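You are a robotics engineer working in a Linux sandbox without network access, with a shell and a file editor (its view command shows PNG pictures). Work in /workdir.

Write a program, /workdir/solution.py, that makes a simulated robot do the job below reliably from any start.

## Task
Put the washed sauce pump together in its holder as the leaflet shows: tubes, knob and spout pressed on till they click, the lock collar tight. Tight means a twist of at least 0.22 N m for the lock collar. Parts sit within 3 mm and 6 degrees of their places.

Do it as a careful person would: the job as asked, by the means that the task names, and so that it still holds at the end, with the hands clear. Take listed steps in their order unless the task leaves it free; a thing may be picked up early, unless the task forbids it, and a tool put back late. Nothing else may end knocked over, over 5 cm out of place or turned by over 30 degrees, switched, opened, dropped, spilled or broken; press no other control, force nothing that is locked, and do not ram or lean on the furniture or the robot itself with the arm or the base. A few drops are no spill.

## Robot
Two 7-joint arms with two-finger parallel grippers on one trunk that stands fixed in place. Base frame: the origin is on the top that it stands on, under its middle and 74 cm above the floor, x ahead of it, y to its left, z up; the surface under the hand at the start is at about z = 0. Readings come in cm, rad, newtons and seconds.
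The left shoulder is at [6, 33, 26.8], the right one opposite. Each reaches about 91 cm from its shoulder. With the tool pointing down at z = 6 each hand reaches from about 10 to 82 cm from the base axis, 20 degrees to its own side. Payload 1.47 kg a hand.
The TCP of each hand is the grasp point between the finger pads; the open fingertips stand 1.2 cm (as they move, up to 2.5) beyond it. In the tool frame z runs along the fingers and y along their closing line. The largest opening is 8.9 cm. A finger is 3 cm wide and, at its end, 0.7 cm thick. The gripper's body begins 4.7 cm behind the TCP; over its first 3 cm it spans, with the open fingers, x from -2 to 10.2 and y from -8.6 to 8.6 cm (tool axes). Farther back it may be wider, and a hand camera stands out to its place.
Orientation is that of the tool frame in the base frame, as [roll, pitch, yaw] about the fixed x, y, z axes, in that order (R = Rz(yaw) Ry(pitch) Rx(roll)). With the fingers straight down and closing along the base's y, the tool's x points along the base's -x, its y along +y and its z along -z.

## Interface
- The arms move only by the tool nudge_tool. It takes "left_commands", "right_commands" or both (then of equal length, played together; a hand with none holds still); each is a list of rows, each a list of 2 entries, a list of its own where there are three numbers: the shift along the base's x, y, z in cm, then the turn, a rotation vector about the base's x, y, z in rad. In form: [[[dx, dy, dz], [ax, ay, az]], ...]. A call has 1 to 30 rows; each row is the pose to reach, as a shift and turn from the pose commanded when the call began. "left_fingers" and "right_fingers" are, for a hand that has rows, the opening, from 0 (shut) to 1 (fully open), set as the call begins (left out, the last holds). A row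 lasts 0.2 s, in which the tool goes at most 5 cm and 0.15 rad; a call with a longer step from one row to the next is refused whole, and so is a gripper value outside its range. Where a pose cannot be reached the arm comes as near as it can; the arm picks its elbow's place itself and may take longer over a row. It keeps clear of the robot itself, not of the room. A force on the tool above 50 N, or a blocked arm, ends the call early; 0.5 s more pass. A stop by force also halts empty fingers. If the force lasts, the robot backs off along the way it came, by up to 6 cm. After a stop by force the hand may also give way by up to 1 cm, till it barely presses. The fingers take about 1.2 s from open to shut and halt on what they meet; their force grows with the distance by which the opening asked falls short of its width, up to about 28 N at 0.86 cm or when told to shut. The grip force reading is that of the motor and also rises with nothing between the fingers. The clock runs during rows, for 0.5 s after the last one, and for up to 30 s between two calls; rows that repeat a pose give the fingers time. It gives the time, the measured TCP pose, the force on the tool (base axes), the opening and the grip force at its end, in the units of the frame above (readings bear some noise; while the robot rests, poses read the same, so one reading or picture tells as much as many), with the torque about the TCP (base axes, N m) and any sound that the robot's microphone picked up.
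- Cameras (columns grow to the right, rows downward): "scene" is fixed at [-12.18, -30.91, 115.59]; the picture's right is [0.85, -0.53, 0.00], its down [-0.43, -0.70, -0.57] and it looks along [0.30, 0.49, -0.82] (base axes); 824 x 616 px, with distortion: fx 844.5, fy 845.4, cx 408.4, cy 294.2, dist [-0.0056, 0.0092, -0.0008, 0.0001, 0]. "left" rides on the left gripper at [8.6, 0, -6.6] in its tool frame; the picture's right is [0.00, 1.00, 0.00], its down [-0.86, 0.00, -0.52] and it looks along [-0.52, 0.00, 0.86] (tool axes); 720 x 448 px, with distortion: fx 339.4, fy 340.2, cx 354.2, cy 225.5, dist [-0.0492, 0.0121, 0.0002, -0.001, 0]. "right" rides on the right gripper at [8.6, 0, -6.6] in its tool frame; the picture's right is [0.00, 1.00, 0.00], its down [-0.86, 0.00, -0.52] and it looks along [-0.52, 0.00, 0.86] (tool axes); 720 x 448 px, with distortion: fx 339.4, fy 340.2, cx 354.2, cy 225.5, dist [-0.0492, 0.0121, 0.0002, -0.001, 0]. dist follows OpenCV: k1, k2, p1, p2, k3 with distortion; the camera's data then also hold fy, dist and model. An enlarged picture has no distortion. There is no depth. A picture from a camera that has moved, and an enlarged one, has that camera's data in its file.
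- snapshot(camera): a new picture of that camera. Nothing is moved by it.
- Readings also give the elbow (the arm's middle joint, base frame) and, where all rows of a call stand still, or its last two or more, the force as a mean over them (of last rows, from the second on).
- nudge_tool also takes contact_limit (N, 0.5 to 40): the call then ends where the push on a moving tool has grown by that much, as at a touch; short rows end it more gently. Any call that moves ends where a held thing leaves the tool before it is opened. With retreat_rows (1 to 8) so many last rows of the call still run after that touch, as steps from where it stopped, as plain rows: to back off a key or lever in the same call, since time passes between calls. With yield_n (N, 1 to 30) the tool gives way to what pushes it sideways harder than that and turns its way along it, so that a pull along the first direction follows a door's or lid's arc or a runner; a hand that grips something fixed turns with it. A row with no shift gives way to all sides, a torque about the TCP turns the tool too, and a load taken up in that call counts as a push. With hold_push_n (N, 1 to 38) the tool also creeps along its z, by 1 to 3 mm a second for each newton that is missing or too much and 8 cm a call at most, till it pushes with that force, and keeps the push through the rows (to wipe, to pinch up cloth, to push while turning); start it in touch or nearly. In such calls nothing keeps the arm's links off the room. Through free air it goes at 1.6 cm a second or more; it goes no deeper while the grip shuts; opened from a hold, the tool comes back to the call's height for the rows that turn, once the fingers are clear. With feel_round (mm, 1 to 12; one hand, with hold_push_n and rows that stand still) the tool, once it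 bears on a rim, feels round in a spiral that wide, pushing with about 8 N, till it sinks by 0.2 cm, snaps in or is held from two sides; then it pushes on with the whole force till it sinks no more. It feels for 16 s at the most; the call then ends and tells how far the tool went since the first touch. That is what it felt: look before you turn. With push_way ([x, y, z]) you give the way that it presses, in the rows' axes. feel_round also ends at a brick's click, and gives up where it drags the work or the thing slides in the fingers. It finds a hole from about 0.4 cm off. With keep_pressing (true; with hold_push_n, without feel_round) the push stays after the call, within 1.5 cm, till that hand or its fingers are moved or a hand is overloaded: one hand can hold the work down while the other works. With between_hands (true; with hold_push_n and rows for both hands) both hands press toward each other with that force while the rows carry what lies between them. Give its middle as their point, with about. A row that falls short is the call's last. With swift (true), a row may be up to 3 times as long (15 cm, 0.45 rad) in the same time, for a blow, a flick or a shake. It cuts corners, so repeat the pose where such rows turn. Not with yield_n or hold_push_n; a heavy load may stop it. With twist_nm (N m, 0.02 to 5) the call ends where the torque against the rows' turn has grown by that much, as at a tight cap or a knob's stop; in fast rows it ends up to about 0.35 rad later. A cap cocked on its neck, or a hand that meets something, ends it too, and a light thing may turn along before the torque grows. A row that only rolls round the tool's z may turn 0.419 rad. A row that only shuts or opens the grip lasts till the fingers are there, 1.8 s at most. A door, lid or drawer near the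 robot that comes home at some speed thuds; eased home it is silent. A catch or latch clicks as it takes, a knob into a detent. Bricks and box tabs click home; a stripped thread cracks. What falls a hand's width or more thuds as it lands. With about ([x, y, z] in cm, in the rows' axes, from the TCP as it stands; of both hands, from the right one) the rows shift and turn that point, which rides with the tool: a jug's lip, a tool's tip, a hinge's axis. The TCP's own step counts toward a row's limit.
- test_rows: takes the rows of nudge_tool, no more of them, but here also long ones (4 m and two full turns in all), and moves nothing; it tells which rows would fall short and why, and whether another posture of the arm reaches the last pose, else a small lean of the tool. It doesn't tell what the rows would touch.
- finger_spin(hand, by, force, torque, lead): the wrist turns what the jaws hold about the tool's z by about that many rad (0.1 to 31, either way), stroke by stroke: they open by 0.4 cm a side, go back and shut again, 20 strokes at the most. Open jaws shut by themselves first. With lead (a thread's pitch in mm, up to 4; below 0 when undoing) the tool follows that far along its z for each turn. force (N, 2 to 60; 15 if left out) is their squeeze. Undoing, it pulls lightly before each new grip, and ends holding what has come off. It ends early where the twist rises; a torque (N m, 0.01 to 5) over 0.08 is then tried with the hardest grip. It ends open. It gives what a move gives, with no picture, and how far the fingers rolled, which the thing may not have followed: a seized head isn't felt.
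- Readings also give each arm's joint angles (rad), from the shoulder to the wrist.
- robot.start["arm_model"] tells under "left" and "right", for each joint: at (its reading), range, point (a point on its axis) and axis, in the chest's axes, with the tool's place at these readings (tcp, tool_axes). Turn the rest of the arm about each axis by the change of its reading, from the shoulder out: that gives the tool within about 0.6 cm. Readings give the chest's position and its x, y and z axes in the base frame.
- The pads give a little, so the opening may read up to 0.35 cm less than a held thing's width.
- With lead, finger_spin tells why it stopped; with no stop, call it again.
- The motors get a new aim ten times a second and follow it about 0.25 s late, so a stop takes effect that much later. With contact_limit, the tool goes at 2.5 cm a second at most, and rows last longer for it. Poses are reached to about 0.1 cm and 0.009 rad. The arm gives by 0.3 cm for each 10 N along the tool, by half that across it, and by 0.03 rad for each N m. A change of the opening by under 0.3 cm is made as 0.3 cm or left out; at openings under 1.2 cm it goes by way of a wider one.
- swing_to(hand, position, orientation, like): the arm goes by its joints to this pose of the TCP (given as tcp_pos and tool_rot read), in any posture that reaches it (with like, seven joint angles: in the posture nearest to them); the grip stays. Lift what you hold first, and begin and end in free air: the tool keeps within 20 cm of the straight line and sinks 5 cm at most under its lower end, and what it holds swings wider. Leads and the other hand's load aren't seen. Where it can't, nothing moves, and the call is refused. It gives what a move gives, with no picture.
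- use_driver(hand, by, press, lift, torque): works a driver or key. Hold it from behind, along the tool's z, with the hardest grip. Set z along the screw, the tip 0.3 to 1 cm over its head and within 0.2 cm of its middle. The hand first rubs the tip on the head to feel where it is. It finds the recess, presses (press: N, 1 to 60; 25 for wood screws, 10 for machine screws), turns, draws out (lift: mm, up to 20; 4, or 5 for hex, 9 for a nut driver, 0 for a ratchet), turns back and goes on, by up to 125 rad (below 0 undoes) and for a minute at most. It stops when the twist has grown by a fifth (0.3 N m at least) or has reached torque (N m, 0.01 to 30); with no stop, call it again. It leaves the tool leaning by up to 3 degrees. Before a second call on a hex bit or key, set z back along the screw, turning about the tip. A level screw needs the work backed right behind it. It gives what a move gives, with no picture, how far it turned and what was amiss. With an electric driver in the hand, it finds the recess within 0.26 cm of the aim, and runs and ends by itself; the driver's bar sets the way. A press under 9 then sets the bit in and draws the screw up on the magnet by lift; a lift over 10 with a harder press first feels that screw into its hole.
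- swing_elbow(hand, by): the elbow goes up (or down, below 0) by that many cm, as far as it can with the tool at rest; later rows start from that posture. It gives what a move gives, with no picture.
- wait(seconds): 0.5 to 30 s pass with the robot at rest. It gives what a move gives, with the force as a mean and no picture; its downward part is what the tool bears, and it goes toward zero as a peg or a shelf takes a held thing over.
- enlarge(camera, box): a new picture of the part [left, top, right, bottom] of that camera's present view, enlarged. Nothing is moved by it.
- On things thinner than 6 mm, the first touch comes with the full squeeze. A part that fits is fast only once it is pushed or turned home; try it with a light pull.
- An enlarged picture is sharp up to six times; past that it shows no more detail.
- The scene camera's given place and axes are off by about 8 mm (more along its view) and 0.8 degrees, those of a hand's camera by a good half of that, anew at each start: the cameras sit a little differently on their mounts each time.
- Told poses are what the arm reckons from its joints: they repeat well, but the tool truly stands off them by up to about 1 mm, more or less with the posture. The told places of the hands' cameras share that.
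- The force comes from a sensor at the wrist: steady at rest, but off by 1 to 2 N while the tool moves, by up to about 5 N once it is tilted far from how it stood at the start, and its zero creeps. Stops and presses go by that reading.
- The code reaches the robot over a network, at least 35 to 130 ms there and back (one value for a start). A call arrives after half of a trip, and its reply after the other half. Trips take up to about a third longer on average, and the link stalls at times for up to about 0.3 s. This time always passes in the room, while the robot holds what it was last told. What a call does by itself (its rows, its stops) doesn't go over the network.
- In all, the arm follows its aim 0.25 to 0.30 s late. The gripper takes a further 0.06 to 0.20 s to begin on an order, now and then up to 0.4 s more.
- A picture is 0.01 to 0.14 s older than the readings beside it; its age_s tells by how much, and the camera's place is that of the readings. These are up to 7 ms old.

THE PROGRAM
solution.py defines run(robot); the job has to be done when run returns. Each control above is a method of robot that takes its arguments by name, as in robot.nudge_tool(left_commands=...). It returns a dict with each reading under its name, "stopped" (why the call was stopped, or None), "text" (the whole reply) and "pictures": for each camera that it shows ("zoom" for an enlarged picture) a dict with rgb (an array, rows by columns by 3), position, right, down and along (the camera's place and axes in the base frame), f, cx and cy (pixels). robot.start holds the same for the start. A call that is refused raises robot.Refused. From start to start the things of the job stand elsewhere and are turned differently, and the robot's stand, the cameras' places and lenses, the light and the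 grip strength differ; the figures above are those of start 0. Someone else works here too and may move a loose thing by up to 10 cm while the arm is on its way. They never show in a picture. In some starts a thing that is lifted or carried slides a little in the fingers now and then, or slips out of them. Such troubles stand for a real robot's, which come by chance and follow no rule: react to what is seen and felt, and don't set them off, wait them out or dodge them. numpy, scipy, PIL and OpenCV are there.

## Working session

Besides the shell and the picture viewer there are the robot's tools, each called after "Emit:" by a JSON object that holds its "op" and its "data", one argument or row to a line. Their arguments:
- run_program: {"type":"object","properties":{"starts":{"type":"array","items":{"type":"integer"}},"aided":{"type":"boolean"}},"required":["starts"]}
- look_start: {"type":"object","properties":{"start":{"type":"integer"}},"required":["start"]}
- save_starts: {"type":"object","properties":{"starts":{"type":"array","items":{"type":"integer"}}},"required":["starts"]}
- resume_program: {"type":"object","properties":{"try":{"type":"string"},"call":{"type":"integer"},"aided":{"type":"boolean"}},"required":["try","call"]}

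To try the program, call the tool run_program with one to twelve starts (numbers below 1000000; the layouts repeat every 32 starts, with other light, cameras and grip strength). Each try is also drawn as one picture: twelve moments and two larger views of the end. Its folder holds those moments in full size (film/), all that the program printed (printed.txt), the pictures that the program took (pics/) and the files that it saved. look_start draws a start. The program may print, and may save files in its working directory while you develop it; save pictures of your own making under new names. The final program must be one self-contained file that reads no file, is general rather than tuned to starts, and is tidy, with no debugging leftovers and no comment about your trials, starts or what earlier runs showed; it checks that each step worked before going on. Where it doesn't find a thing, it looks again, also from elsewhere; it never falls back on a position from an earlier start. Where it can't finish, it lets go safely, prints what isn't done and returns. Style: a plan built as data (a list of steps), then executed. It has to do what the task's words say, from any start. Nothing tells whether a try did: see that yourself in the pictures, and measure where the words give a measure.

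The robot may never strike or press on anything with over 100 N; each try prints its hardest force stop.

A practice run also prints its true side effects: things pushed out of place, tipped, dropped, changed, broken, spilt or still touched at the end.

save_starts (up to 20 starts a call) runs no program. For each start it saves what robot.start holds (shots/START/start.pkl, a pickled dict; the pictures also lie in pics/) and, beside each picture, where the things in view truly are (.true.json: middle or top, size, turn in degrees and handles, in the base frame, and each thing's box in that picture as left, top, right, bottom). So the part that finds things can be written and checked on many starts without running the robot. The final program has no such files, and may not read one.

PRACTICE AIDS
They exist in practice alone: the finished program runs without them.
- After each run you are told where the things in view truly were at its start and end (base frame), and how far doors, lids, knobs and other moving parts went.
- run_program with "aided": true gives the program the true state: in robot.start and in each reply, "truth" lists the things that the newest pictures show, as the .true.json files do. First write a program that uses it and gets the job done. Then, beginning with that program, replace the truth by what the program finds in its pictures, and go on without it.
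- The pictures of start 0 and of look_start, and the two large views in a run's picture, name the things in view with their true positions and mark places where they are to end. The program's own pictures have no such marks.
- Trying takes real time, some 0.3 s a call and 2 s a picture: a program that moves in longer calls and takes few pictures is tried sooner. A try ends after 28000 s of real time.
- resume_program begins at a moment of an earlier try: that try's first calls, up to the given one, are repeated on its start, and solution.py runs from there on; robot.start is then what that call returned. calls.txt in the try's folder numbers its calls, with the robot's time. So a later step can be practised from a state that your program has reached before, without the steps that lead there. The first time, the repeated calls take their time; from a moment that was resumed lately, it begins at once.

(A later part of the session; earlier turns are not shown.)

```bash
cd /workdir && cat src/d_*.py
```

```text
# ---------------------------------------------------------------- pictures

SLANTS = 8          # edges are sorted into so many directions
CELL = 4            # pixels to a cell of the maps of colours and of what is in the way


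def ramp(value, low, high):
    return np.clip((value - low) / (high - low), 0, 1)


def colour_maps(rgb):
    """For each colour, how well each pixel fits it (0 to 1), with the table taken as white."""
    image = cv2.resize(rgb, None, fx=0.5, fy=0.5, interpolation=cv2.INTER_AREA).astype(np.float32) + 4
    pale = image[-largest(-image) > 0.72 * largest(image)]
    pale = pale[pale[:, 1] >= np.percentile(pale[:, 1], 35)] if len(pale) else np.full((1, 3), 200)
    image /= np.median(pale, 0)
    light = largest(image)
    r, g, b = np.moveaxis(image, 2, 0) / (light + 0.08)
    maps = {"red": ramp(r - np.maximum(g, b), 0.15, 0.35), "green": ramp(g - np.maximum(r, b), 0.06, 0.2),
            "yellow": ramp(np.minimum(r, g) - b, 0.06, 0.16) * ramp(light, 0.45, 0.7),
            "blue": ramp(b - r, 0.17, 0.35)}
    maps["steel"] = 1 - np.maximum.reduce(list(maps.values()))
    maps.update({name: cv2.dilate(maps[name], np.ones((2, 2))) for name in ("red", "green", "yellow")})
    maps["black"] = maps["steel"] * ramp(light, 0.8, 0.6)
    return {name: (255 * fits).astype(np.uint8) for name, fits in maps.items()}


def edge_maps(image):
    """For each direction and then for any, the distance of each pixel from an edge of that direction, in quarter pixels."""
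    dx, dy = (cv2.Sobel(image, cv2.CV_16S, *order) for order in ((1, 0), (0, 1)))
    best = (dx.astype(np.float32) ** 2 + dy.astype(np.float32) ** 2).argmax(2)[..., None]
    dx, dy = (np.take_along_axis(d, best, 2)[..., 0] for d in (dx, dy))
    floor = max(3.5 * np.median(np.hypot(dx, dy)), 0.11 * np.median(image))
    edges = cv2.Canny(dx, dy, floor, 1.8 * floor, L2gradient=True) > 0
    slant = np.arctan2(dx, -dy) * SLANTS / np.pi
    maps = [~edges | (np.abs((slant - k + SLANTS / 2) % SLANTS - SLANTS / 2) > 0.85) for k in range(SLANTS)] + [~edges]
    return np.array([(4 * cv2.distanceTransform(m.astype(np.uint8), cv2.DIST_L2, 3).clip(0, 63)).astype(np.uint8)
                     for m in maps])


def camera_pose(picture):
    axes = Rotation.from_matrix(np.transpose([picture[name] for name in ("right", "down", "along")]))
    return pose(picture["position"], axes.as_matrix())


class View:
    """A picture, made ready for matching shapes to it; balls (x, y, z, radius) stand for the robot."""

    def __init__(self, picture, mount_error, balls):
        rgb = np.ascontiguousarray(picture["rgb"])
        self.size = np.array(rgb.shape[1::-1])
        self.f, self.centre = np.array([picture["f"], picture.get("fy", picture["f"])]), (picture["cx"], picture["cy"])
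        if picture.get("dist") is not None:
            K = np.array([[self.f[0], 0, self.centre[0]], [0, self.f[1], self.centre[1]], [0, 0, 1]])
            rgb = cv2.undistort(rgb, K, np.array(picture["dist"], float))
        self.told, self.mount_error = camera_pose(picture), mount_error
        self.balls, self.fingers, self.tool = balls, [], None
        self.image = cv2.GaussianBlur(rgb, (0, 0), 0.8)
        self.colours, self.edges = colour_maps(rgb), edge_maps(self.image)
        busy = cv2.blur((self.edges[SLANTS] < 4).astype(np.float32), (2 * round(self.f[0] / 90) + 1,) * 2)[::2, ::2]
        self.colours["coil"] = (self.colours["steel"] * ramp(busy, 0.1, 0.3)).astype(np.uint8)
        self.drawn, self.ranges = {}, None

    @property
    def camera(self):
        return self.told @ self.mount_error

    def pixels(self, points):
        """For points in the camera's frame, their pixels and whether they lie in the picture."""
        u, v = (points[..., k] / np.maximum(points[..., 2], 1) * float(self.f[k]) + float(self.centre[k]) for k in (0, 1))
        return u, v, (points[..., 2] > 1) & (u > 1) & (v > 1) & (u < self.size[0] - 3) & (v < self.size[1] - 3)

    def robot_ranges(self, rays, limit=np.inf):
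        """How many of their lengths rays from the camera go until they meet the robot."""
        eye, lengths = self.camera[:3, 3], np.linalg.norm(rays, axis=1)
        ways, radii = (self.balls[:, :3] - eye).astype(np.float32), self.balls[:, 3].astype(np.float32)
        along = unit(rays).astype(np.float32) @ ways.T
        hit = (along > 0) & (np.sum(ways ** 2, 1) - along ** 2 < radii ** 2)
        met = np.where(hit, along - radii / 2, np.inf).min(1, initial=np.inf) / lengths
        return np.min([met] + [thing.trace(eye, rays, limit) for thing in self.fingers], 0)

    def draw(self, things):
        """Notes how far off the robot and these things are in each cell of the picture."""
        v, u = np.mgrid[CELL / 2:self.size[1] + CELL / 2:CELL, CELL / 2:self.size[0] + CELL / 2:CELL]
        rays = np.c_[(np.c_[u.ravel(), v.ravel()] - self.centre) / self.f, np.ones(u.size)] @ self.camera[:3, :3].T
        drawn, self.drawn = self.drawn, {}
        for thing in (None, *things):
            key = thing and (thing.kind, thing.T.tobytes(), self.mount_error.tobytes())
            if key not in drawn:
                drawn[key] = (thing.trace(self.camera[:3, 3], rays) if thing else self.robot_ranges(rays)).astype(np.float16)
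            self.drawn[key] = drawn[key]
        self.ranges = np.min(list(self.drawn.values()), 0).astype(np.float32).reshape(u.shape)

    def sample(self, points):
        """For points in the camera's frame, their whole pixels and whether they can be seen."""
        u, v, seen = self.pixels(points)
        u, v = ((w + 0.5).astype(np.int32) * seen for w in (u, v))
        return u, v, seen & (points[..., 2] < self.ranges.take(v // CELL * self.ranges.shape[1] + u // CELL) + 0.4)

    def evidence(self, shape, poses, tolerance, count):
        """For poses of a shape: the sum and the weight of the votes of its edges, and of its colours."""
        relative = (inverse(self.camera) @ poses).astype(np.float32)
        R, origin = relative[:, :3, :3], relative[:, None, :3, 3]
        places, tangents, facing = shape.outline(-(origin @ R)[:, 0], count)
        places, tangents = apply(relative, places), tangents @ np.swapaxes(R, 1, 2)
        u, v, seen = self.sample(places)
        du, dv = (tangents[..., k] - places[..., k] / np.maximum(places[..., 2], 1) * tangents[..., 2] for k in (0, 1))
        slant = np.rint(np.arctan2(dv, du) * (SLANTS / np.pi)).astype(np.int32)
        width = 4 * np.hypot(1.2, tolerance * self.f[0] / np.maximum(origin[..., 2], 5), dtype=np.float32)
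        pixel, area = v * int(self.size[0]) + u, int(self.size.prod())
        along, across = (1 / (1 + (self.edges.take((slant + k & SLANTS - 1) * area + pixel) / width) ** 2)
                         for k in (0, SLANTS // 2))
        weight = (seen & facing) * np.minimum(np.abs(du) + np.abs(dv), 1)
        votes = [(weight * (along - 0.35 * across)).sum(1), weight.sum(1), 0, 0]
        for colour, points in shape.paints:
            u, v, seen = self.sample(apply(relative, points))
            votes[2] += (self.colours[colour][v // 2, u // 2] * seen).sum(1) / 255
            votes[3] += seen.sum(1)
        return np.array(np.broadcast_arrays(*votes))

    def outline(self, thing, others):
        """The places and tangents of those edge points of a thing that are in sight, in its own frame."""
        camera = self.camera
        eye = camera[:3, 3]
        places, tangents, seen = (found[0] for found in thing.shape.outline(local(thing.T, eye)[None]))
        rays = apply(thing.T, places) - eye
        seen &= self.pixels(rays @ camera[:3, :3])[2]
        seen &= np.abs(np.sum(unit(rays) * (tangents @ thing.T[:3, :3].T), 1)) < 0.95
        seen[seen] = self.robot_ranges(rays[seen], 1) > 1
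        for other in (thing, *others) if seen.any() else ():
            seen[seen] = other.trace(eye, rays[seen], 1) > 1
        return places[seen], tangents[seen]

    def offsets(self, places, tangents, span):
        """For edge points: the direction across the edge, how far off that way (within about span)
        the picture has an edge, how clear that is, and the size of a pixel there."""
        camera = self.camera
        across = unit(np.cross(places - camera[:3, 3], tangents))
        pixel = local(camera, places)[:, 2] / self.f[0]
        reach = np.hypot(span, 1.5 * pixel)
        marks = np.linspace(-2, 2, 1 + 2 * int(np.clip(np.mean(2.5 * reach / pixel), 5, 40)))
        lines = places[:, None] + (reach[:, None] * marks)[..., None] * across[:, None]
        profile = 0
        for along in (-0.07, 0, 0.07):
            u, v, _ = self.pixels(local(camera, lines + along * tangents[:, None]).astype(np.float32))
            profile += cv2.remap(self.image, u, v, cv2.INTER_LINEAR, borderMode=cv2.BORDER_REPLICATE) / 3
        slope = np.linalg.norm(np.gradient(profile, marks[1] - marks[0], axis=1), axis=2) * (pixel / reach)[:, None]
        left, middle, right = slope[:, :-2], slope[:, 1:-1], slope[:, 2:]
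        faint = (2.5 + 0.028 * profile[:, 1:-1, 1]) * max(1, 0.5 + 2.5 * span)
        clearness = (middle >= np.maximum(left, right)) * middle ** 2 / (middle ** 2 + faint ** 2)
        peak = np.arange(len(places)), (clearness * np.exp(-marks[1:-1] ** 2 / 2)).argmax(1)
        between = 0.5 * (left - right)[peak] / np.minimum((left - 2 * middle + right)[peak], -1e-6)
        offset = reach * (marks[1:-1][peak[1]] + between.clip(-0.5, 0.5) * (marks[1] - marks[0]))
        return across, offset, clearness[peak], pixel


def nudged(T, twist, about):
    return shifted(turned(T, twist[..., 3:], about), twist[..., :3])


def fit(thing, views, slack, span, others=(), axes=np.eye(3), pivot=None, mount_slack=0.0):
    """Moves a thing so that its edges lie on those of the pictures; gives the share of them that do.

    slack is how far it is expected to shift along and turn about the given axes.  With
    mount_slack the error of the camera's mount, which the views share, is fitted as well."""
    start, mount = thing.T, views[0].mount_error.copy()
    pivot = thing.middle if pivot is None else pivot
    scales, x = np.r_[slack, np.broadcast_to(mount_slack, 6)], np.zeros(12)
    spans = np.geomspace(span, 0.05, 3 + int(np.log2(span / 0.05)))
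    for span in spans:
        if span in spans[[0, -2]]:
            outlines = [(view, *view.outline(thing, others)) for view in views]
        rows = [np.zeros((0, 15))]
        for view, places, tangents in (outline for outline in outlines if len(outline[1])):
            places = apply(thing.T, places)
            across, offset, clearness, pixel = view.offsets(places, tangents @ thing.T[:3, :3].T, span)
            eye, R = view.camera[:3, 3], view.camera[:3, :3]
            rows.append(np.c_[across @ axes, np.cross(places - pivot, across) @ axes, -across @ R,
                              -np.cross(places - eye, across) @ R, offset, clearness, np.hypot(0.02, 0.5 * pixel)])
        rows = np.concatenate(rows)
        J, (offset, clearness, noise) = rows[:, :12] * scales, rows[:, 12:].T
        step = np.zeros(12)
        for _ in range(4):
            weight = 0.15 * clearness / noise ** 2 / (1 + ((offset - J @ step) / np.hypot(span / 2, noise)) ** 2) ** 2
            step = np.linalg.solve(J.T * weight @ J + np.eye(12), J.T * weight @ offset - x)
        x += step
        twists = (x * scales).reshape(4, 3)
        thing.T = nudged(start, (twists[:2] @ axes.T).ravel(), pivot)
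        views[0].mount_error[:] = mount @ pose(twists[2], rotation(twists[3]))
    return np.sum(clearness / (1 + ((offset - J @ step) / (2 * noise)) ** 4)) / (len(rows) + 5)


def fit_swivelled(thing, *arguments):
    """Like fit, but the spout, which turns easily about its hub, is tried from several turns."""
    turns = steps(-0.24, 0.24, 0.06) if thing.kind == "spout" else [0.0]
    tries = [Thing(thing.kind, thing.T @ pose(axes=spin(turn))) for turn in turns]
    qualities = [fit(tried, *arguments) for tried in tries]
    thing.T = tries[np.argmax(qualities)].T
    return max(qualities)


# ---------------------------------------------------------------- finding things

# The ways in which a part can lie on the table, as turns about its x and then about y (degrees).
RESTS = {
    "ball": ((0, 0),), "barrel": ((0, 0), (0, 87), (0, 180)), "tube": ((0, 0), (0, 93), (0, 180)),
    "spring": ((0, 0), (0, 90)), "plunger": ((0, 0), (0, 96)), "cover": ((0, 0),),
    "collar": ((0, 0), (0, 90), (0, 180)), "ring": ((0, 0), (0, 90)),
    "knob": ((0, 0), (0, 63), (0, 90), (0, 180)), "spout": ((0, 0), (90, 9), (-90, 9), (180, 4)),
}


def rests(kind):
    """The poses in which a part lies on the table, with the middle of its main solid over the origin."""
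    shape = SHAPES[kind]
    axes = Rotation.from_euler("xy", RESTS[kind], degrees=True).as_matrix()
    core = (shape.solids[0].low + shape.solids[0].high) / 2
    return pose(-(axes @ core) * [1, 1, 0] - apply(pose(axes=axes), shape.skin(0.3))[..., 2].min(1)[:, None] * UP, axes)


def match(shape, poses, views, tolerance, count, doubt=0.04):
    """How well the pictures show a shape at each of these poses (0 to 1); doubt weighs what is out of sight."""
    votes, middles = np.zeros((4, len(poses))), apply(poses, shape.middle[None])[:, 0]
    for view in views:
        u, v, _ = view.pixels(points := local(view.camera, middles))
        margin = 0.5 * shape.reach * view.f[0] / points[:, 2].clip(3)
        within = np.flatnonzero((points[:, 2] > 3) & (np.abs(np.c_[u, v] - view.size / 2)
                                                     < view.size / 2 + margin[:, None]).all(1))
        for chunk in np.array_split(within, 1 + len(within) * count // 30000) if len(within) else ():
            votes[:, chunk] += view.evidence(shape, poses[chunk], tolerance, count)
    doubt *= np.sqrt(len(views))
    colour = votes[2] / (votes[3] + doubt * 16) if shape.paints else 1
    count = min(count, shape.edge_count)
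    return votes[0] / (votes[1] + doubt * count) * (0.15 + 0.85 * colour ** 2)


def hints(colour, points, views):
    """For points, the share of the views that show that colour and an edge close by."""
    votes, seeing = np.zeros(len(points)), np.zeros(len(points))
    for view in views:
        u, v, seen = view.sample(seen_as := local(view.camera, points))
        width = view.f[0] / np.median(seen_as[seen, 2]) if seen.any() else 1
        near = cv2.dilate(view.colours[colour], np.ones((int(0.5 * width) + 1,) * 2))[v // 2, u // 2] / 255
        votes += seen * near * (view.edges[SLANTS, v, u] < min(250, 4 * 1.7 * width))
        seeing += seen
    return votes / (seeing + 0.2)


def distinct(kind, poses, scores, count, apart):
    """The best poses that differ from each other."""
    ends = {"ball": [], "ring": [], "spring": [], "cover": [(4, 0, 0)], "spout": [(4, 0, 0), (0, 0, 0)]}
    marks = apply(poses, np.array([SHAPES[kind].middle, *ends.get(kind, [(0, 0, 0)])])).reshape(len(poses), -1)
    chosen, left = [], np.argsort(-scores)[:100 * count]
    while len(left) and len(chosen) < count:
        chosen.append(left[0])
        left = left[np.linalg.norm(marks[left] - marks[left[0]], axis=1) > apart]
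    return poses[chosen]


def climb(kind, poses, rate, spread, freedom=np.ones(6)):
    """The few best poses that random steps, ever smaller, lead to from the best of these."""
    shape = SHAPES[kind]
    poses = distinct(kind, poses, rate(poses, 0.8 * spread, 36), 70, 2 * spread)
    freedom = freedom / np.repeat([1, max(0.8 * shape.reach, 2.5)], 3)
    for keep in (50, 36, 24, 16, 10, 7, 5, 4):
        twists = RANDOM.normal(size=(len(poses), 36, 6)) * RANDOM.uniform(0.2, 1.2, (len(poses), 36, 1))
        twists[:, 0] = 0
        tries = nudged(poses[:, None], spread * freedom * twists, apply(poses, shape.middle[None]))
        scores = rate(tries.reshape(-1, 4, 4), 0.7 * spread, 110).reshape(len(poses), -1)
        poses = distinct(kind, tries[np.arange(len(poses)), scores.argmax(1)], scores.max(1), keep, 0.8)
        spread *= 0.78
    return poses


def place_fixture(kind, views, middles, yaws, spread, blur):
    """The likeliest pose of a thing that stands flat on the table, in views that disagree by about blur."""
    def rate(poses, tolerance, count):
        return match(SHAPES[kind], poses, views, max(tolerance, blur), 2 * count, doubt=0.8)

    guesses = pose(middles[:, None], spin(yaws)).reshape(-1, 4, 4) @ pose(-SHAPES[kind].middle * [1, 1, 0])
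    poses = climb(kind, guesses, rate, spread, np.array([1, 1, 0, 0, 0, 1]))
    return Thing(kind, poses[0]), rate(poses[:1], blur, 200)[0]


def first_guesses(kind, views, region, reliefs):
    """Poses of a part, lying in each of its ways, wherever in the region the pictures hint at it."""
    shape, guesses = SHAPES[kind], []
    core = (shape.solids[0].low + shape.solids[0].high) / 2
    spots = region(np.clip(0.2 * shape.reach, 0.45, 1.0))
    tops = [relief.top(spots, 0.8).clip(None, 3)[:, None] for relief in reliefs]
    places = np.r_[spots + tops[0] * UP, (spots + tops[1] * UP)[(tops[1] > tops[0] + 0.3)[:, 0]]]
    for rest in rests(kind):
        likely = places[hints(shape.solids[0].colour, places + apply(rest, core[None]), views) > 0.5]
        turns = spin(ROUND if kind in ("cover", "spout") or 0.1 < lean(rest) < 3 else ROUND[:1])
        level = (pose(likely[:, None], turns) @ rest).reshape(-1, 4, 4)
        leaning = level[RANDOM.integers(len(level), size=min(8 * len(level), 6000))] if len(level) else level
        twists = RANDOM.normal((0, 0, 0.3, 0, 0, 0), (0.3, 0.3, 0.4, 0.35, 0.35, 0.1), (len(leaning), 6))
        guesses += [level, nudged(leaning, twists, apply(leaning, core[None])[:, 0])]
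    return np.concatenate(guesses)


def search(kind, views, region, fixed, others):
    """The likeliest place of a part in a region, and a score for it (0 to 1).

    fixed are the things that it may lie on but not under, others the rest of the known things."""
    shape, ground, everything = SHAPES[kind], Relief(fixed), Relief(fixed + others)
    hull = scatter(shape.skin(0.3), 40)
    inner = shape.middle + 0.8 * (hull - shape.middle)
    for view in views:
        view.draw(fixed + others)

    def rate(poses, tolerance, count):
        scores = match(shape, poses, views, tolerance, count)
        best = np.argsort(-scores)[:6000]
        points, middles = apply(poses[best], hull), apply(poses[best], shape.middle[None])[:, 0]
        sunk, afloat = -ground.gap(points, 0.1) - 0.2 - tolerance, everything.gap(points, 0.4) - 0.2
        faults = 0.06 * sunk.clip(0, 5) + 0.04 * afloat.clip(0)
        for other in others:
            apart = np.linalg.norm(middles - other.middle, axis=1)
            near = np.flatnonzero(apart < shape.reach + other.shape.reach)
            inside = other.shape.depth(local(other.T, apply(poses[best[near]], inner))) > -0.1
            faults[near] += 0.5 * inside.mean(1) + (apart[near] < 0.9) * (other.kind == kind)
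        rated = np.full(len(poses), -9.0)
        rated[best] = scores[best] - faults
        return rated

    guesses = first_guesses(kind, views, region, (ground, everything))
    if not len(guesses):
        return None, 0
    poses = climb(kind, guesses, rate, np.clip(0.15 * shape.reach, 0.45, 0.75))
    scores = rate(poses, 0.07, 300)
    things = [Thing(kind, T) for T in poses[scores >= scores.max() - 0.12]]
    qualities = np.array([refine(thing, views, everything, fixed + others) for thing in things])
    scores = (rate(np.array([thing.T for thing in things]), 0.06, 400) + qualities) / 2
    return things[scores.argmax()], scores.max()


def clash(thing, others):
    """How deep a thing reaches into others."""
    points = thing.points(0.3)
    return max(other.shape.depth(local(other.T, points)).max() for other in others)


def refine(thing, views, relief, others, span=0.2):
    """Fits a lying part to the pictures: flat on the table or the rack, unless they show it to be propped up."""
    free, turn = Thing(thing.kind, thing.T), 0.25 / max(thing.shape.reach, 2.5)
    best = fit(free, views, [span, span, 0.2, turn, turn, turn], span, others)
    sunk = -free.points(0.3)[:, 2].min()
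    if sunk > 0.1:
        sight = np.mean([view.camera[:3, 3] for view in views], 0) - free.middle
        free.T = shifted(free.T, sunk * (sight / sight[2] if len(views) == 1 else UP))
        best = fit(free, views, [span, span, 0, turn / 2, turn / 2, turn], span, others)
    if thing.kind == "ball":
        free.T = pose(free.middle - free.shape.middle)
    thing.T, ways = free.T, rests(thing.kind)
    up = free.T[2, :3]
    if thing.kind in ("cover", "spout"):
        ups = ways[:, 2, :3]
    else:
        ups = ways[:, 2, :3] @ spin(azimuth(-up)).T
    nearest = ups[np.argmax(ups @ up)]
    level = Thing(thing.kind, turned(free.T, tipping(free.T[:3, :3] @ nearest, UP), free.middle))
    lowest = level.points(0.3)[:, 2].min()
    floor = min((0, RACK), key=lambda z: abs(z - lowest))
    if abs(lowest - floor) < 0.45 and nearest @ up > 0.98:
        level.T = shifted(level.T, (floor - lowest) * UP)
        quality = fit(level, views, [span, span, 0, 0, 0, turn], span, others)
        points = level.points(0.3)
        likely = (np.abs(relief.top(points, 0.3) - floor).max() < 0.1
                  or np.abs(points - free.points(0.3))[:, 2].max() < 0.22)
        if (quality > best - (0.2 if likely else 0.05) and relief.gap(points, 0.1) < 0.9
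                and clash(level, others) < max(0.25, clash(free, others) + 0.1)):
            thing.T, best = level.T, quality
    thing.T = shifted(thing.T, max(0, -thing.points(0.3)[:, 2].min()) * UP)
    return best
```

```bash
cd /workdir && sed -n 205,261p src/b_*.py; sed -n 1,90p src/c_*.py
```

```text
}


@dataclass(eq=False)
class Thing:
    """Something on the table: its kind and its pose."""
    kind: str
    T: np.ndarray

    @property
    def shape(self):
        return SHAPES[self.kind]

    @property
    def middle(self):
        return self.T[:3, :3] @ self.shape.middle + self.T[:3, 3]

    def points(self, spacing):
        return apply(self.T, self.shape.skin(spacing))

    def trace(self, eye, rays, limit=np.inf):
        way, met = self.middle - eye, np.full(len(rays), np.inf)
        near = way @ way - (rays @ way) ** 2 / np.einsum("ij,ij->i", rays, rays) < self.shape.reach ** 2
        if near.any():
            met[near] = self.shape.trace(local(self.T, eye), rays[near] @ self.T[:3, :3], limit)
        return met


class Relief:
    """The heights of things as seen from above."""
    CELL, LOW, SIZE = 0.1, np.array([-16.0, -64.0]), (1024, 1536)

    def __init__(self, things):
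        points = np.concatenate([thing.points(0.14) for thing in things] + [np.zeros((1, 3))])
        self.maps = {0: np.zeros(self.SIZE, np.float32)}
        np.maximum.at(self.maps[0], self.cells(points, self.CELL, self.SIZE), points[:, 2].astype(np.float32))

    def cells(self, points, cell, size):
        return tuple(((points[..., k] - self.LOW[k]) / cell).astype(int).clip(0, size[k] - 1) for k in (0, 1))

    def top(self, points, radius):
        """The greatest height within about that radius of the points."""
        pool = 2 ** max(0, int(np.log2(radius / self.CELL / 2.5)))
        if radius not in self.maps:
            coarse = cv2.dilate(self.maps[0], np.ones((pool, pool)), anchor=(0, 0))[::pool, ::pool]
            width = 1 + 2 * round(radius / self.CELL / pool)
            self.maps[radius] = cv2.dilate(coarse, cv2.getStructuringElement(cv2.MORPH_ELLIPSE, (width, width)))
        return self.maps[radius][self.cells(points, self.CELL * pool, self.maps[radius].shape)]

    def distance(self, points):
        """How far points are from the nearest thing, as seen from above."""
        free = cv2.dilate(self.maps[0], np.ones((3, 3))) == 0
        return self.CELL * cv2.distanceTransform(free.astype(np.uint8), cv2.DIST_L2, 3)[self.cells(points, self.CELL, self.SIZE)]

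    def gap(self, points, radius):
        """The least height of each set of points (..., m, 3) over what lies within the radius."""
        return (points[..., 2] - self.top(points, radius)).min(-1)


# ---------------------------------------------------------------- the arms

WIDEST = 8.9
GATE = 30.0         # the height at which the hand swings by its joints
PACES = (3.5, 1.7)  # how far the hand goes in a row when it is empty, and when it carries a part that could roll away
STIFFNESS = 17.0    # N for each cm that the hand is told to go into what it presses on
GIVE = 0.015        # cm that the hand gives way for each N that pushes it sideways
BERTH = 1.5         # the extra room that the arms leave between each other
# Balls round the links of the left arm stretched upward: link, x, y, z from the shoulder, radius.
LINK_BALLS = np.array([
    (0, 0, 0, -27, 6.3), (0, 0, 0, -21, 5), (0, 0, 0, -16, 4.8), (1, 0, 0, -10, 4.8), (1, 0, 0, -5, 4.8),
    (1, 0, 0, 0, 5), (2, 0, -8.5, 0, 5), (2, 0, -8.5, 6, 4.4), (2, 0, -5, 12, 4.6), (2, 0, 0, 16, 5),
    (3, 1, 0, 22, 5), (3, 5.2, 0, 29.3, 5), (4, 5.2, 8, 29.3, 4.8), (4, 1, 7, 35, 4.4), (4, -2.5, 0, 41, 4.4),
    (5, -2.5, 0, 47, 4.2), (5, -2.5, 4.5, 53, 3.5), (5, -2.5, 7, 58, 3), (5, -2.5, 6.5, 63.5, 3.8),
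    (6, -2.5, 0, 63.5, 4.2), (6, -10.1, 0, 64, 4.2), (6, -10.1, 0, 70, 4)])
# Balls round the gripper: x, y, z in the tool frame, radius.
HAND_BALLS = np.array([(0, 0, -14, 4.2), (0, -2, -8.5, 3.4), (0, 2, -8.5, 3.4), (8.8, 0, -8.5, 2.6),
                       (6, 0, -12, 1.8), (-4.5, 0, -10, 2), (0, -5.5, -5.5, 2), (0, 5.5, -5.5, 2),
                       (0, -2, -1, 1.7), (0, 2, -1, 1.7)])
# Balls round the pole between the arms and its head.
POLE_BALLS = np.r_[np.linspace((0, 0, 10, 3), (-12.7, 0, 51, 3), 12), np.linspace((-13, 0, 54, 4), (-17, 0, 70, 4), 5),
                   [(-12, 0, 80, 9)]]
HAND_BODY = (Block((-2.2, -5.1, -8), (2.8, 5.1, -4.7)), Block((-3.8, -5.1, -18), (3.8, 5.1, -8)),
             Block((-5.8, -1.9, -12.2), (-3.3, 1.9, -8.1)), Block((3, -1.5, -13.8), (10, 1.5, -10)),
             Block((6.9, -2.3, -10.5), (10.8, 2.3, -5.8)))


def tip(width):
    """How far the fingertips stand beyond the TCP at this opening."""
    return np.sqrt(5.5 ** 2 - (width / 2 - 0.9) ** 2) - 3.0


def finger_blocks(width):
    """The fingers' plates and ribs at an opening, and the knuckles and links behind them."""
    y, z = width / 2, tip(width)
    near = [(1.6, y + 0.7, z - 4.3, z), (0.8, y + 1.4, z - 4.3, z - 1.1)]
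    far = [(1.5, y + 2.1, z - 5.8, z - 4.3), (1.4, 5.3 + 0.39 * width, -8, -3.4)]
    return [[Block((-x, side * y, back), (x, side * out, front)) for x, out, back, front in group for side in (-1, 1)]
            for group in (near, far)]


def finger_shape(width):
    """The name of the fingers' shape at an opening."""
    name = f"fingers {width}"
    if name not in SHAPES:
        SHAPES[name] = Shape(*sum(finger_blocks(width), []))
    return name


class Hand:
    """Points of the gripper at an opening, and of what it holds, in the tool frame."""

    def __init__(self, width, load=np.zeros((0, 3))):
        near, far = finger_blocks(width)
        self.fingers = np.concatenate([block.skin(0.45)[:, 0] for block in near])
        self.body = np.concatenate([block.skin(1.4)[:, 0] for block in (*far, *HAND_BODY)])
        self.bulk = np.concatenate([self.body, load] + [block.skin(1.4)[:, 0] for block in near])

    def clears(self, relief, tools, margin):
        """For each tool pose, whether the gripper can come straight down to it with this margin."""
        fits = relief.gap(apply(tools, self.fingers), margin) > 0.14
        fits[fits] = relief.gap(apply(tools[fits], self.body), margin + 0.6) > 0.4 + margin / 2
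        return fits


class Arm:
    """One arm: its kinematics, its readings and its moves."""

    def __init__(self, rig, side):
        self.rig, self.side = rig, side
        model, chest = rig.readings["arm_model"][side], np.array(rig.readings["chest position"])
        self.at, (self.lowest, self.highest) = np.array(model["at"]), np.array(model["range"]).T
        self.pivots, self.axes = np.array(model["point"]) + chest, unit(model["axis"])
        self.crosses = np.cross(np.eye(3), self.axes[:, None])
        self.tcp = pose(model["tcp"] + chest, Rotation.from_matrix(np.transpose(model["tool_axes"])).as_matrix())
        self.shoulder = self.pivots[0]
        self.sign = np.sign(self.shoulder[1])
        link = LINK_BALLS[:, 0].astype(int)
        stretched = inverse(self.frames(np.zeros((1, 7)))[0, link])
        centres = apply(stretched, (self.shoulder + LINK_BALLS[:, 1:4] * [1, self.sign, 1])[:, None])[:, 0]
        self.centres = np.r_[centres, apply(self.tcp, HAND_BALLS[:, :3])]
        self.link, self.radii = np.r_[link, [8] * len(HAND_BALLS)], np.r_[LINK_BALLS[:, 4], HAND_BALLS[:, 3]]
        self.pairs = np.nonzero(self.link[:, None] + 3 <= self.link)
        self.aim = self.tool        # the pose last commanded
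        self.load = None            # the thing held, with its pose in the tool frame
        self.load_width = 0.0
        self.tare()
```

```bash
cd /workdir && cat src/e_*.py
```

```text
# ---------------------------------------------------------------- what stands where

# Where each part's lower end lies in the finished pump, in the foot's frame.
SEATS = {"ball 1": (*BIG, 2.65), "ball 2": (*SMALL, 2.65), "barrel": (*BIG, 2.6), "tube": (*SMALL, 2.6),
         "spring": (*BIG, 4.1), "plunger": (*BIG, 8.6), "cover": (0, 0, 10.5), "collar": (*BIG, 11.4),
         "ring 1": (*BIG, 13.0), "ring 2": (*BIG, 14.2), "knob": (*BIG, 17.45), "spout": (*SMALL, 13.25)}
# The order in which parts are looked for, and the least score at which each counts as found.
WANTED = {"cover": 0.42, "knob": 0.4, "spout": 0.42, "plunger": 0.32, "barrel": 0.42, "tube": 0.42,
          "ring 1": 0.3, "ring 2": 0.3, "ball 1": 0.35, "ball 2": 0.35, "collar": 0.45, "spring": 0.45}
# Where the hand stops to look over the table: x, y and yaw (degrees) in the station's frame.
SURVEY = ((16, 28, 180), (-5.4, 20, 180), (-5.4, 0, 180), (-5.4, -20, 180), (16, -28, 180), (3, -10, -90),
          (13.4, -20, 0), (-7, -20, 0), (13.4, 0, 0), (-7, 20, 0), (13.4, 20, 0), (3, 18, 90))
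SECOND_SURVEY = ((24, 32, 180), (4, 34, 135), (-14, 30, 180), (-14, 8, 135), (-14, -12, 180), (0, -32, -135),
                 (20, -34, -135), (22, -26, -45), (4, -32, 0), (-14, -10, -45), (8, 10, 45), (20, 30, 45))
SURVEY_HEIGHT = 31.0
TABLE = ((-36, -39.5), (34, 38.5))          # the corners of this job's part of the table
NEAR_EDGE = -4.5                            # nothing lies nearer to the robot's edge of the table than this x
LEAFLET_RANGE = ((25, -18), (36, 8))        # where the leaflet's middle may stand
WORK_ROOM = (7.5, 9.0)                      # so far round the foot's middle the hand needs room
TUBE_PEG = (14.5, 16, RACK)
CUP, CUP_BORE = np.array([(6.5, 16, 2.3)]), 1.55        # the middle of the rim of the rack's cup
MOUNT_SLACK = (0.4, 0.4, 0.8, 0.01, 0.01, 0.01)


def kind_of(name):
    return name.split()[0]


def grid(low, high, spacing):
    return np.stack(np.meshgrid(*(steps(a, b, spacing) for a, b in zip(low, high)), 0.0), -1).reshape(-1, 3)


class Scene:
    """What is known of the things on the table, and the looking that keeps it so."""

    def __init__(self, rig):
        self.rig, self.arm = rig, rig.left
        self.mount = inverse(self.arm.tool) @ camera_pose(rig.readings["pictures"]["left"])
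        self.mount_error = np.eye(4)
        self.station = self.foot = None
        self.leaflets = []
        self.parts, self.built = {}, set()
        self.unfound = Counter()    # how often each part was looked for in vain since it was last in the hand
        self.stale = False          # whether something may have moved since the last survey

    # -- things

    def fixtures(self):
        return [self.station, self.foot, Thing("neighbour", self.station.T), Thing("mast", pose()), *self.leaflets]

    def things(self, without=None):
        return self.fixtures() + [part for part in self.parts.values() if part is not without]

    def loose(self):
        return [name for name in self.parts if name not in self.built]

    def seat(self, name):
        return self.foot.T @ pose(SEATS[name], spin(-np.pi / 2))

    def pump(self, before=None):
        """The parts of the finished pump, or those that are built in before a given one."""
        return [Thing(kind_of(name), self.seat(name)) for name in itertools.takewhile(lambda name: name != before, SEATS)]

    def lying_on(self, part):
        """The names of the loose parts that lie over this one."""
        own, found = Relief([part]), []
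        for name in self.loose():
            other = self.parts[name]
            if other is not part and np.linalg.norm(other.middle - part.middle) < other.shape.reach + part.shape.reach:
                points = other.points(0.3)
                heights = own.top(points, 0.1)
                if np.sum(heights > 0) > 3 and np.mean((points[:, 2] - heights)[heights > 0]) > 0:
                    found.append(name)
        return found

    def crowds_the_foot(self, part):
        """Whether a part lies on the foot, or stands where the hand has to go."""
        x, y, z = np.abs(local(self.foot.T, part.points(0.5))).T
        return np.any(((x < WORK_ROOM[0]) & (y < WORK_ROOM[1]) & (z > 3.8)) | ((x < 3) & (y < 5.5)))

    def lies_in_cup(self, part):
        x, y, z = part.middle - apply(self.station.T, CUP)[0]
        return part.kind == "ball" and np.hypot(x, y) < CUP_BORE and z < 0.3

    def lose(self, name):
        self.parts.pop(name, None)
        self.built.discard(name)
        self.stale = True

    # -- pictures

    def view(self, picture, own=True):
        """A picture of the working hand's camera, or of another, with the robot as it stands."""
        arms = [np.c_[arm.balls(arm.joints[None])[0], arm.radii][(arm.link < 6) | (arm is not self.arm) | (not own)]
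                for arm in (self.rig.left, self.rig.right)]
        view = View(picture, self.mount_error if own else np.eye(4), np.concatenate(arms + [POLE_BALLS]))
        if own:
            view.tool = view.told @ inverse(self.mount)
            view.fingers = [Thing(finger_shape(round(self.arm.width, 1)), view.tool)]
        return view

    def picture(self, *things, margin=1.2):
        """A new picture of the hand's camera, enlarged round the given points if there are any."""
        self.rig.call("wait", seconds=0.5)
        lens = self.rig.first_pictures["left"]
        if things:
            points = local(self.arm.tool @ self.mount @ self.mount_error, np.concatenate(things))
            depth, size = points[:, 2:].clip(3), np.array(lens["rgb"].shape[1::-1]) - 1
            pixels = lens["f"] * points[:, :2] / depth + (lens["cx"], lens["cy"])
            low = (pixels - lens["f"] * margin / depth).min(0).clip(0, size)
            high = (pixels + lens["f"] * margin / depth).max(0).clip(0, size)
            half = size / 2 * max(((high - low) / size).max(), 0.25)
            middle = ((low + high) / 2).clip(half, size - half)
            if half[0] < 0.45 * size[0]:
                box = np.r_[middle - half, middle + half].round().astype(int).tolist()
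                return self.view(self.rig.call("enlarge", camera="left", box=box)["pictures"]["zoom"])
        return self.view(self.rig.call("snapshot", camera="left")["pictures"]["left"])

    def tour(self, stops):
        """Pictures from those of the survey's stops that the hand can reach."""
        arm, relief, views = self.arm, Relief(self.things()), []
        for x, y, yaw in stops:
            k = arm.polar(self.station.T @ pose((x, y, SURVEY_HEIGHT), downward(np.radians(yaw)))[None])
            k[:, [0, 3]] = k[:, [0, 3]].clip([29, -2.7], [62, 2.7])
            if arm.go(arm.from_polar(k)[0], relief, floor=SURVEY_HEIGHT - 4, opening=WIDEST):
                views.append(self.picture())
        return views

    # -- finding the fixtures

    def place_station(self, views, middles, yaws):
        for view in views:
            view.draw([])
        plates, score = place_fixture("plates", views, middles, yaws, 1.6, 1.0)
        self.station, self.foot = Thing("station", plates.T), Thing("foot", plates.T)
        return score

    def find_station(self):
        """Finds the blue holder and rack roughly, in pictures taken from where the robot stands."""
        pictures = [self.rig.call("snapshot", camera=name)["pictures"][name] for name in ("scene", "left", "right")]
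        score = self.place_station([self.view(picture, own=False) for picture in pictures],
                                   grid((10, -40), (60, 70), 2.0), ROUND)
        (x0, y0), (x1, y1) = LEAFLET_RANGE
        self.leaflets = [Thing("leaflet", self.station.T @ pose((x - SHAPES["leaflet"].middle[0], y, 0)))
                         for x in (x0 + 3, x1 - 3) for y in (y0, y1)]
        return score > 0.04

    def calibrate(self, views):
        """Fits the station, the error of the camera's mount and the leaflet to the pictures of a survey."""
        first = Thing("plates", self.station.T)
        self.place_station(views, first.middle * [1, 1, 0] + grid((-4, -4), (4, 4), 1.0),
                           azimuth(first.T[:3, 0]) + steps(-0.15, 0.15, 0.05))
        fits = []
        for depth in (0, 1.2, -1.2):
            self.mount_error[:] = pose((0, 0, depth))
            plates = Thing("plates", self.station.T)
            for span in (2.0, 0.6):
                quality = fit(plates, views, [1, 1, 0, 0, 0, 0.05], span, mount_slack=MOUNT_SLACK)
            fits.append((quality, plates.T, self.mount_error.copy()))
        quality, self.station.T, self.mount_error[:] = max(fits, key=lambda found: found[0])
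        self.foot.T = self.station.T
        for view in views:
            view.draw([self.station])
        leaflet, score = place_fixture("leaflet", views, apply(self.station.T, grid(*LEAFLET_RANGE, 0.8)),
                                       azimuth(self.station.T[:3, 0]) + steps(-0.16, 0.16, 0.03), 0.7, 0.2)
        if score > 0.1:
            self.leaflets = [leaflet]
        return quality > 0.62

    # -- finding the parts

    def spots(self, spacing):
        """Points of the table where a part may lie."""
        spots = apply(self.station.T, grid(*TABLE, spacing))
        return spots[(spots[:, 0] > NEAR_EDGE) & (Relief(self.fixtures() + self.bases()).top(spots, 0.1) < 5)]

    def bases(self):
        return [Thing("base", pose(arm.shoulder * [1, 1, 0])) for arm in (self.rig.left, self.rig.right)]

    def shown(self, part, views):
        """How well the pictures show a part where it is taken to be (0 to 1), and how much of it is in sight."""
        others = self.things(without=part)
        sight = sum(len(view.outline(part, others)[0]) for view in views) / part.shape.edge_count
        for view in views:
            view.draw(others)
        quality = fit(Thing(part.kind, part.T), views, np.zeros(6), 0.05, others)
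        return (quality + match(part.shape, part.T[None], views, 0.06, 400)[0]) / 2, sight

    def least_score(self, name):
        """The score at which a part counts as seen: the lower, the longer it has been missed."""
        return WANTED[name] * max(0.88 ** self.unfound[name], 0.55)

    def take_stock(self, views):
        """Forgets the parts that a survey does not show where they were, and looks for all that are missing."""
        for name in self.loose():
            part, others = self.parts[name], self.things(without=self.parts[name])
            score, sight = self.shown(part, views)
            if sight > 0.4 and score < WANTED[name] + 0.2:
                refine(part, views, Relief(others), others, span=0.3)
                if self.shown(part, views)[0] < self.least_score(name):
                    self.lose(name)
        tube = Thing("tube", self.station.T @ pose(TUBE_PEG))
        if "tube" not in self.parts and fit(tube, views, [0.2, 0.2, 0, 0.02, 0.02, 0], 0.2, self.fixtures()) > 0.45:
            self.parts["tube"] = tube
        for name in (name for name in WANTED if name not in self.parts):
            fixed = self.fixtures() + self.bases() + [self.parts[built] for built in self.built if built != "cover"]
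            part, score = search(kind_of(name), views, self.spots, fixed, list(self.parts.values()))
            if score > self.least_score(name):
                self.parts[name] = part
            else:
                self.unfound[name] += 1
        self.stale = False

    def look_closely(self, name):
        """Brings a loose part's pose up to date from a new picture."""
        part = self.parts[name]
        view, others = self.picture(part.points(1.0)), self.things(without=part)
        refine(part, [view], Relief(others), others, span=0.3)
        score, sight = self.shown(part, [view])
        if sight > 0.08 and score < 0.75 * self.least_score(name):
            self.lose(name)
            raise Trouble(f"the {part.kind} is not where it was")

    def measure_load(self, view, slack):
        """Fits the thing in the hand to a picture; slack is in tool axes.  False if the picture does not bear it out."""
        load, grip = self.arm.load, apply(view.tool, (tip(self.arm.width) - 0.6) * UP[None])[0]
        held = Thing(load.kind, view.tool @ load.T)
        quality = fit_swivelled(held, [view], slack, max(slack[:3]), self.things(), view.tool[:3, :3], grip)
        if quality > 0.35:
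            load.T = inverse(view.tool) @ held.T
        return quality > 0.35
```

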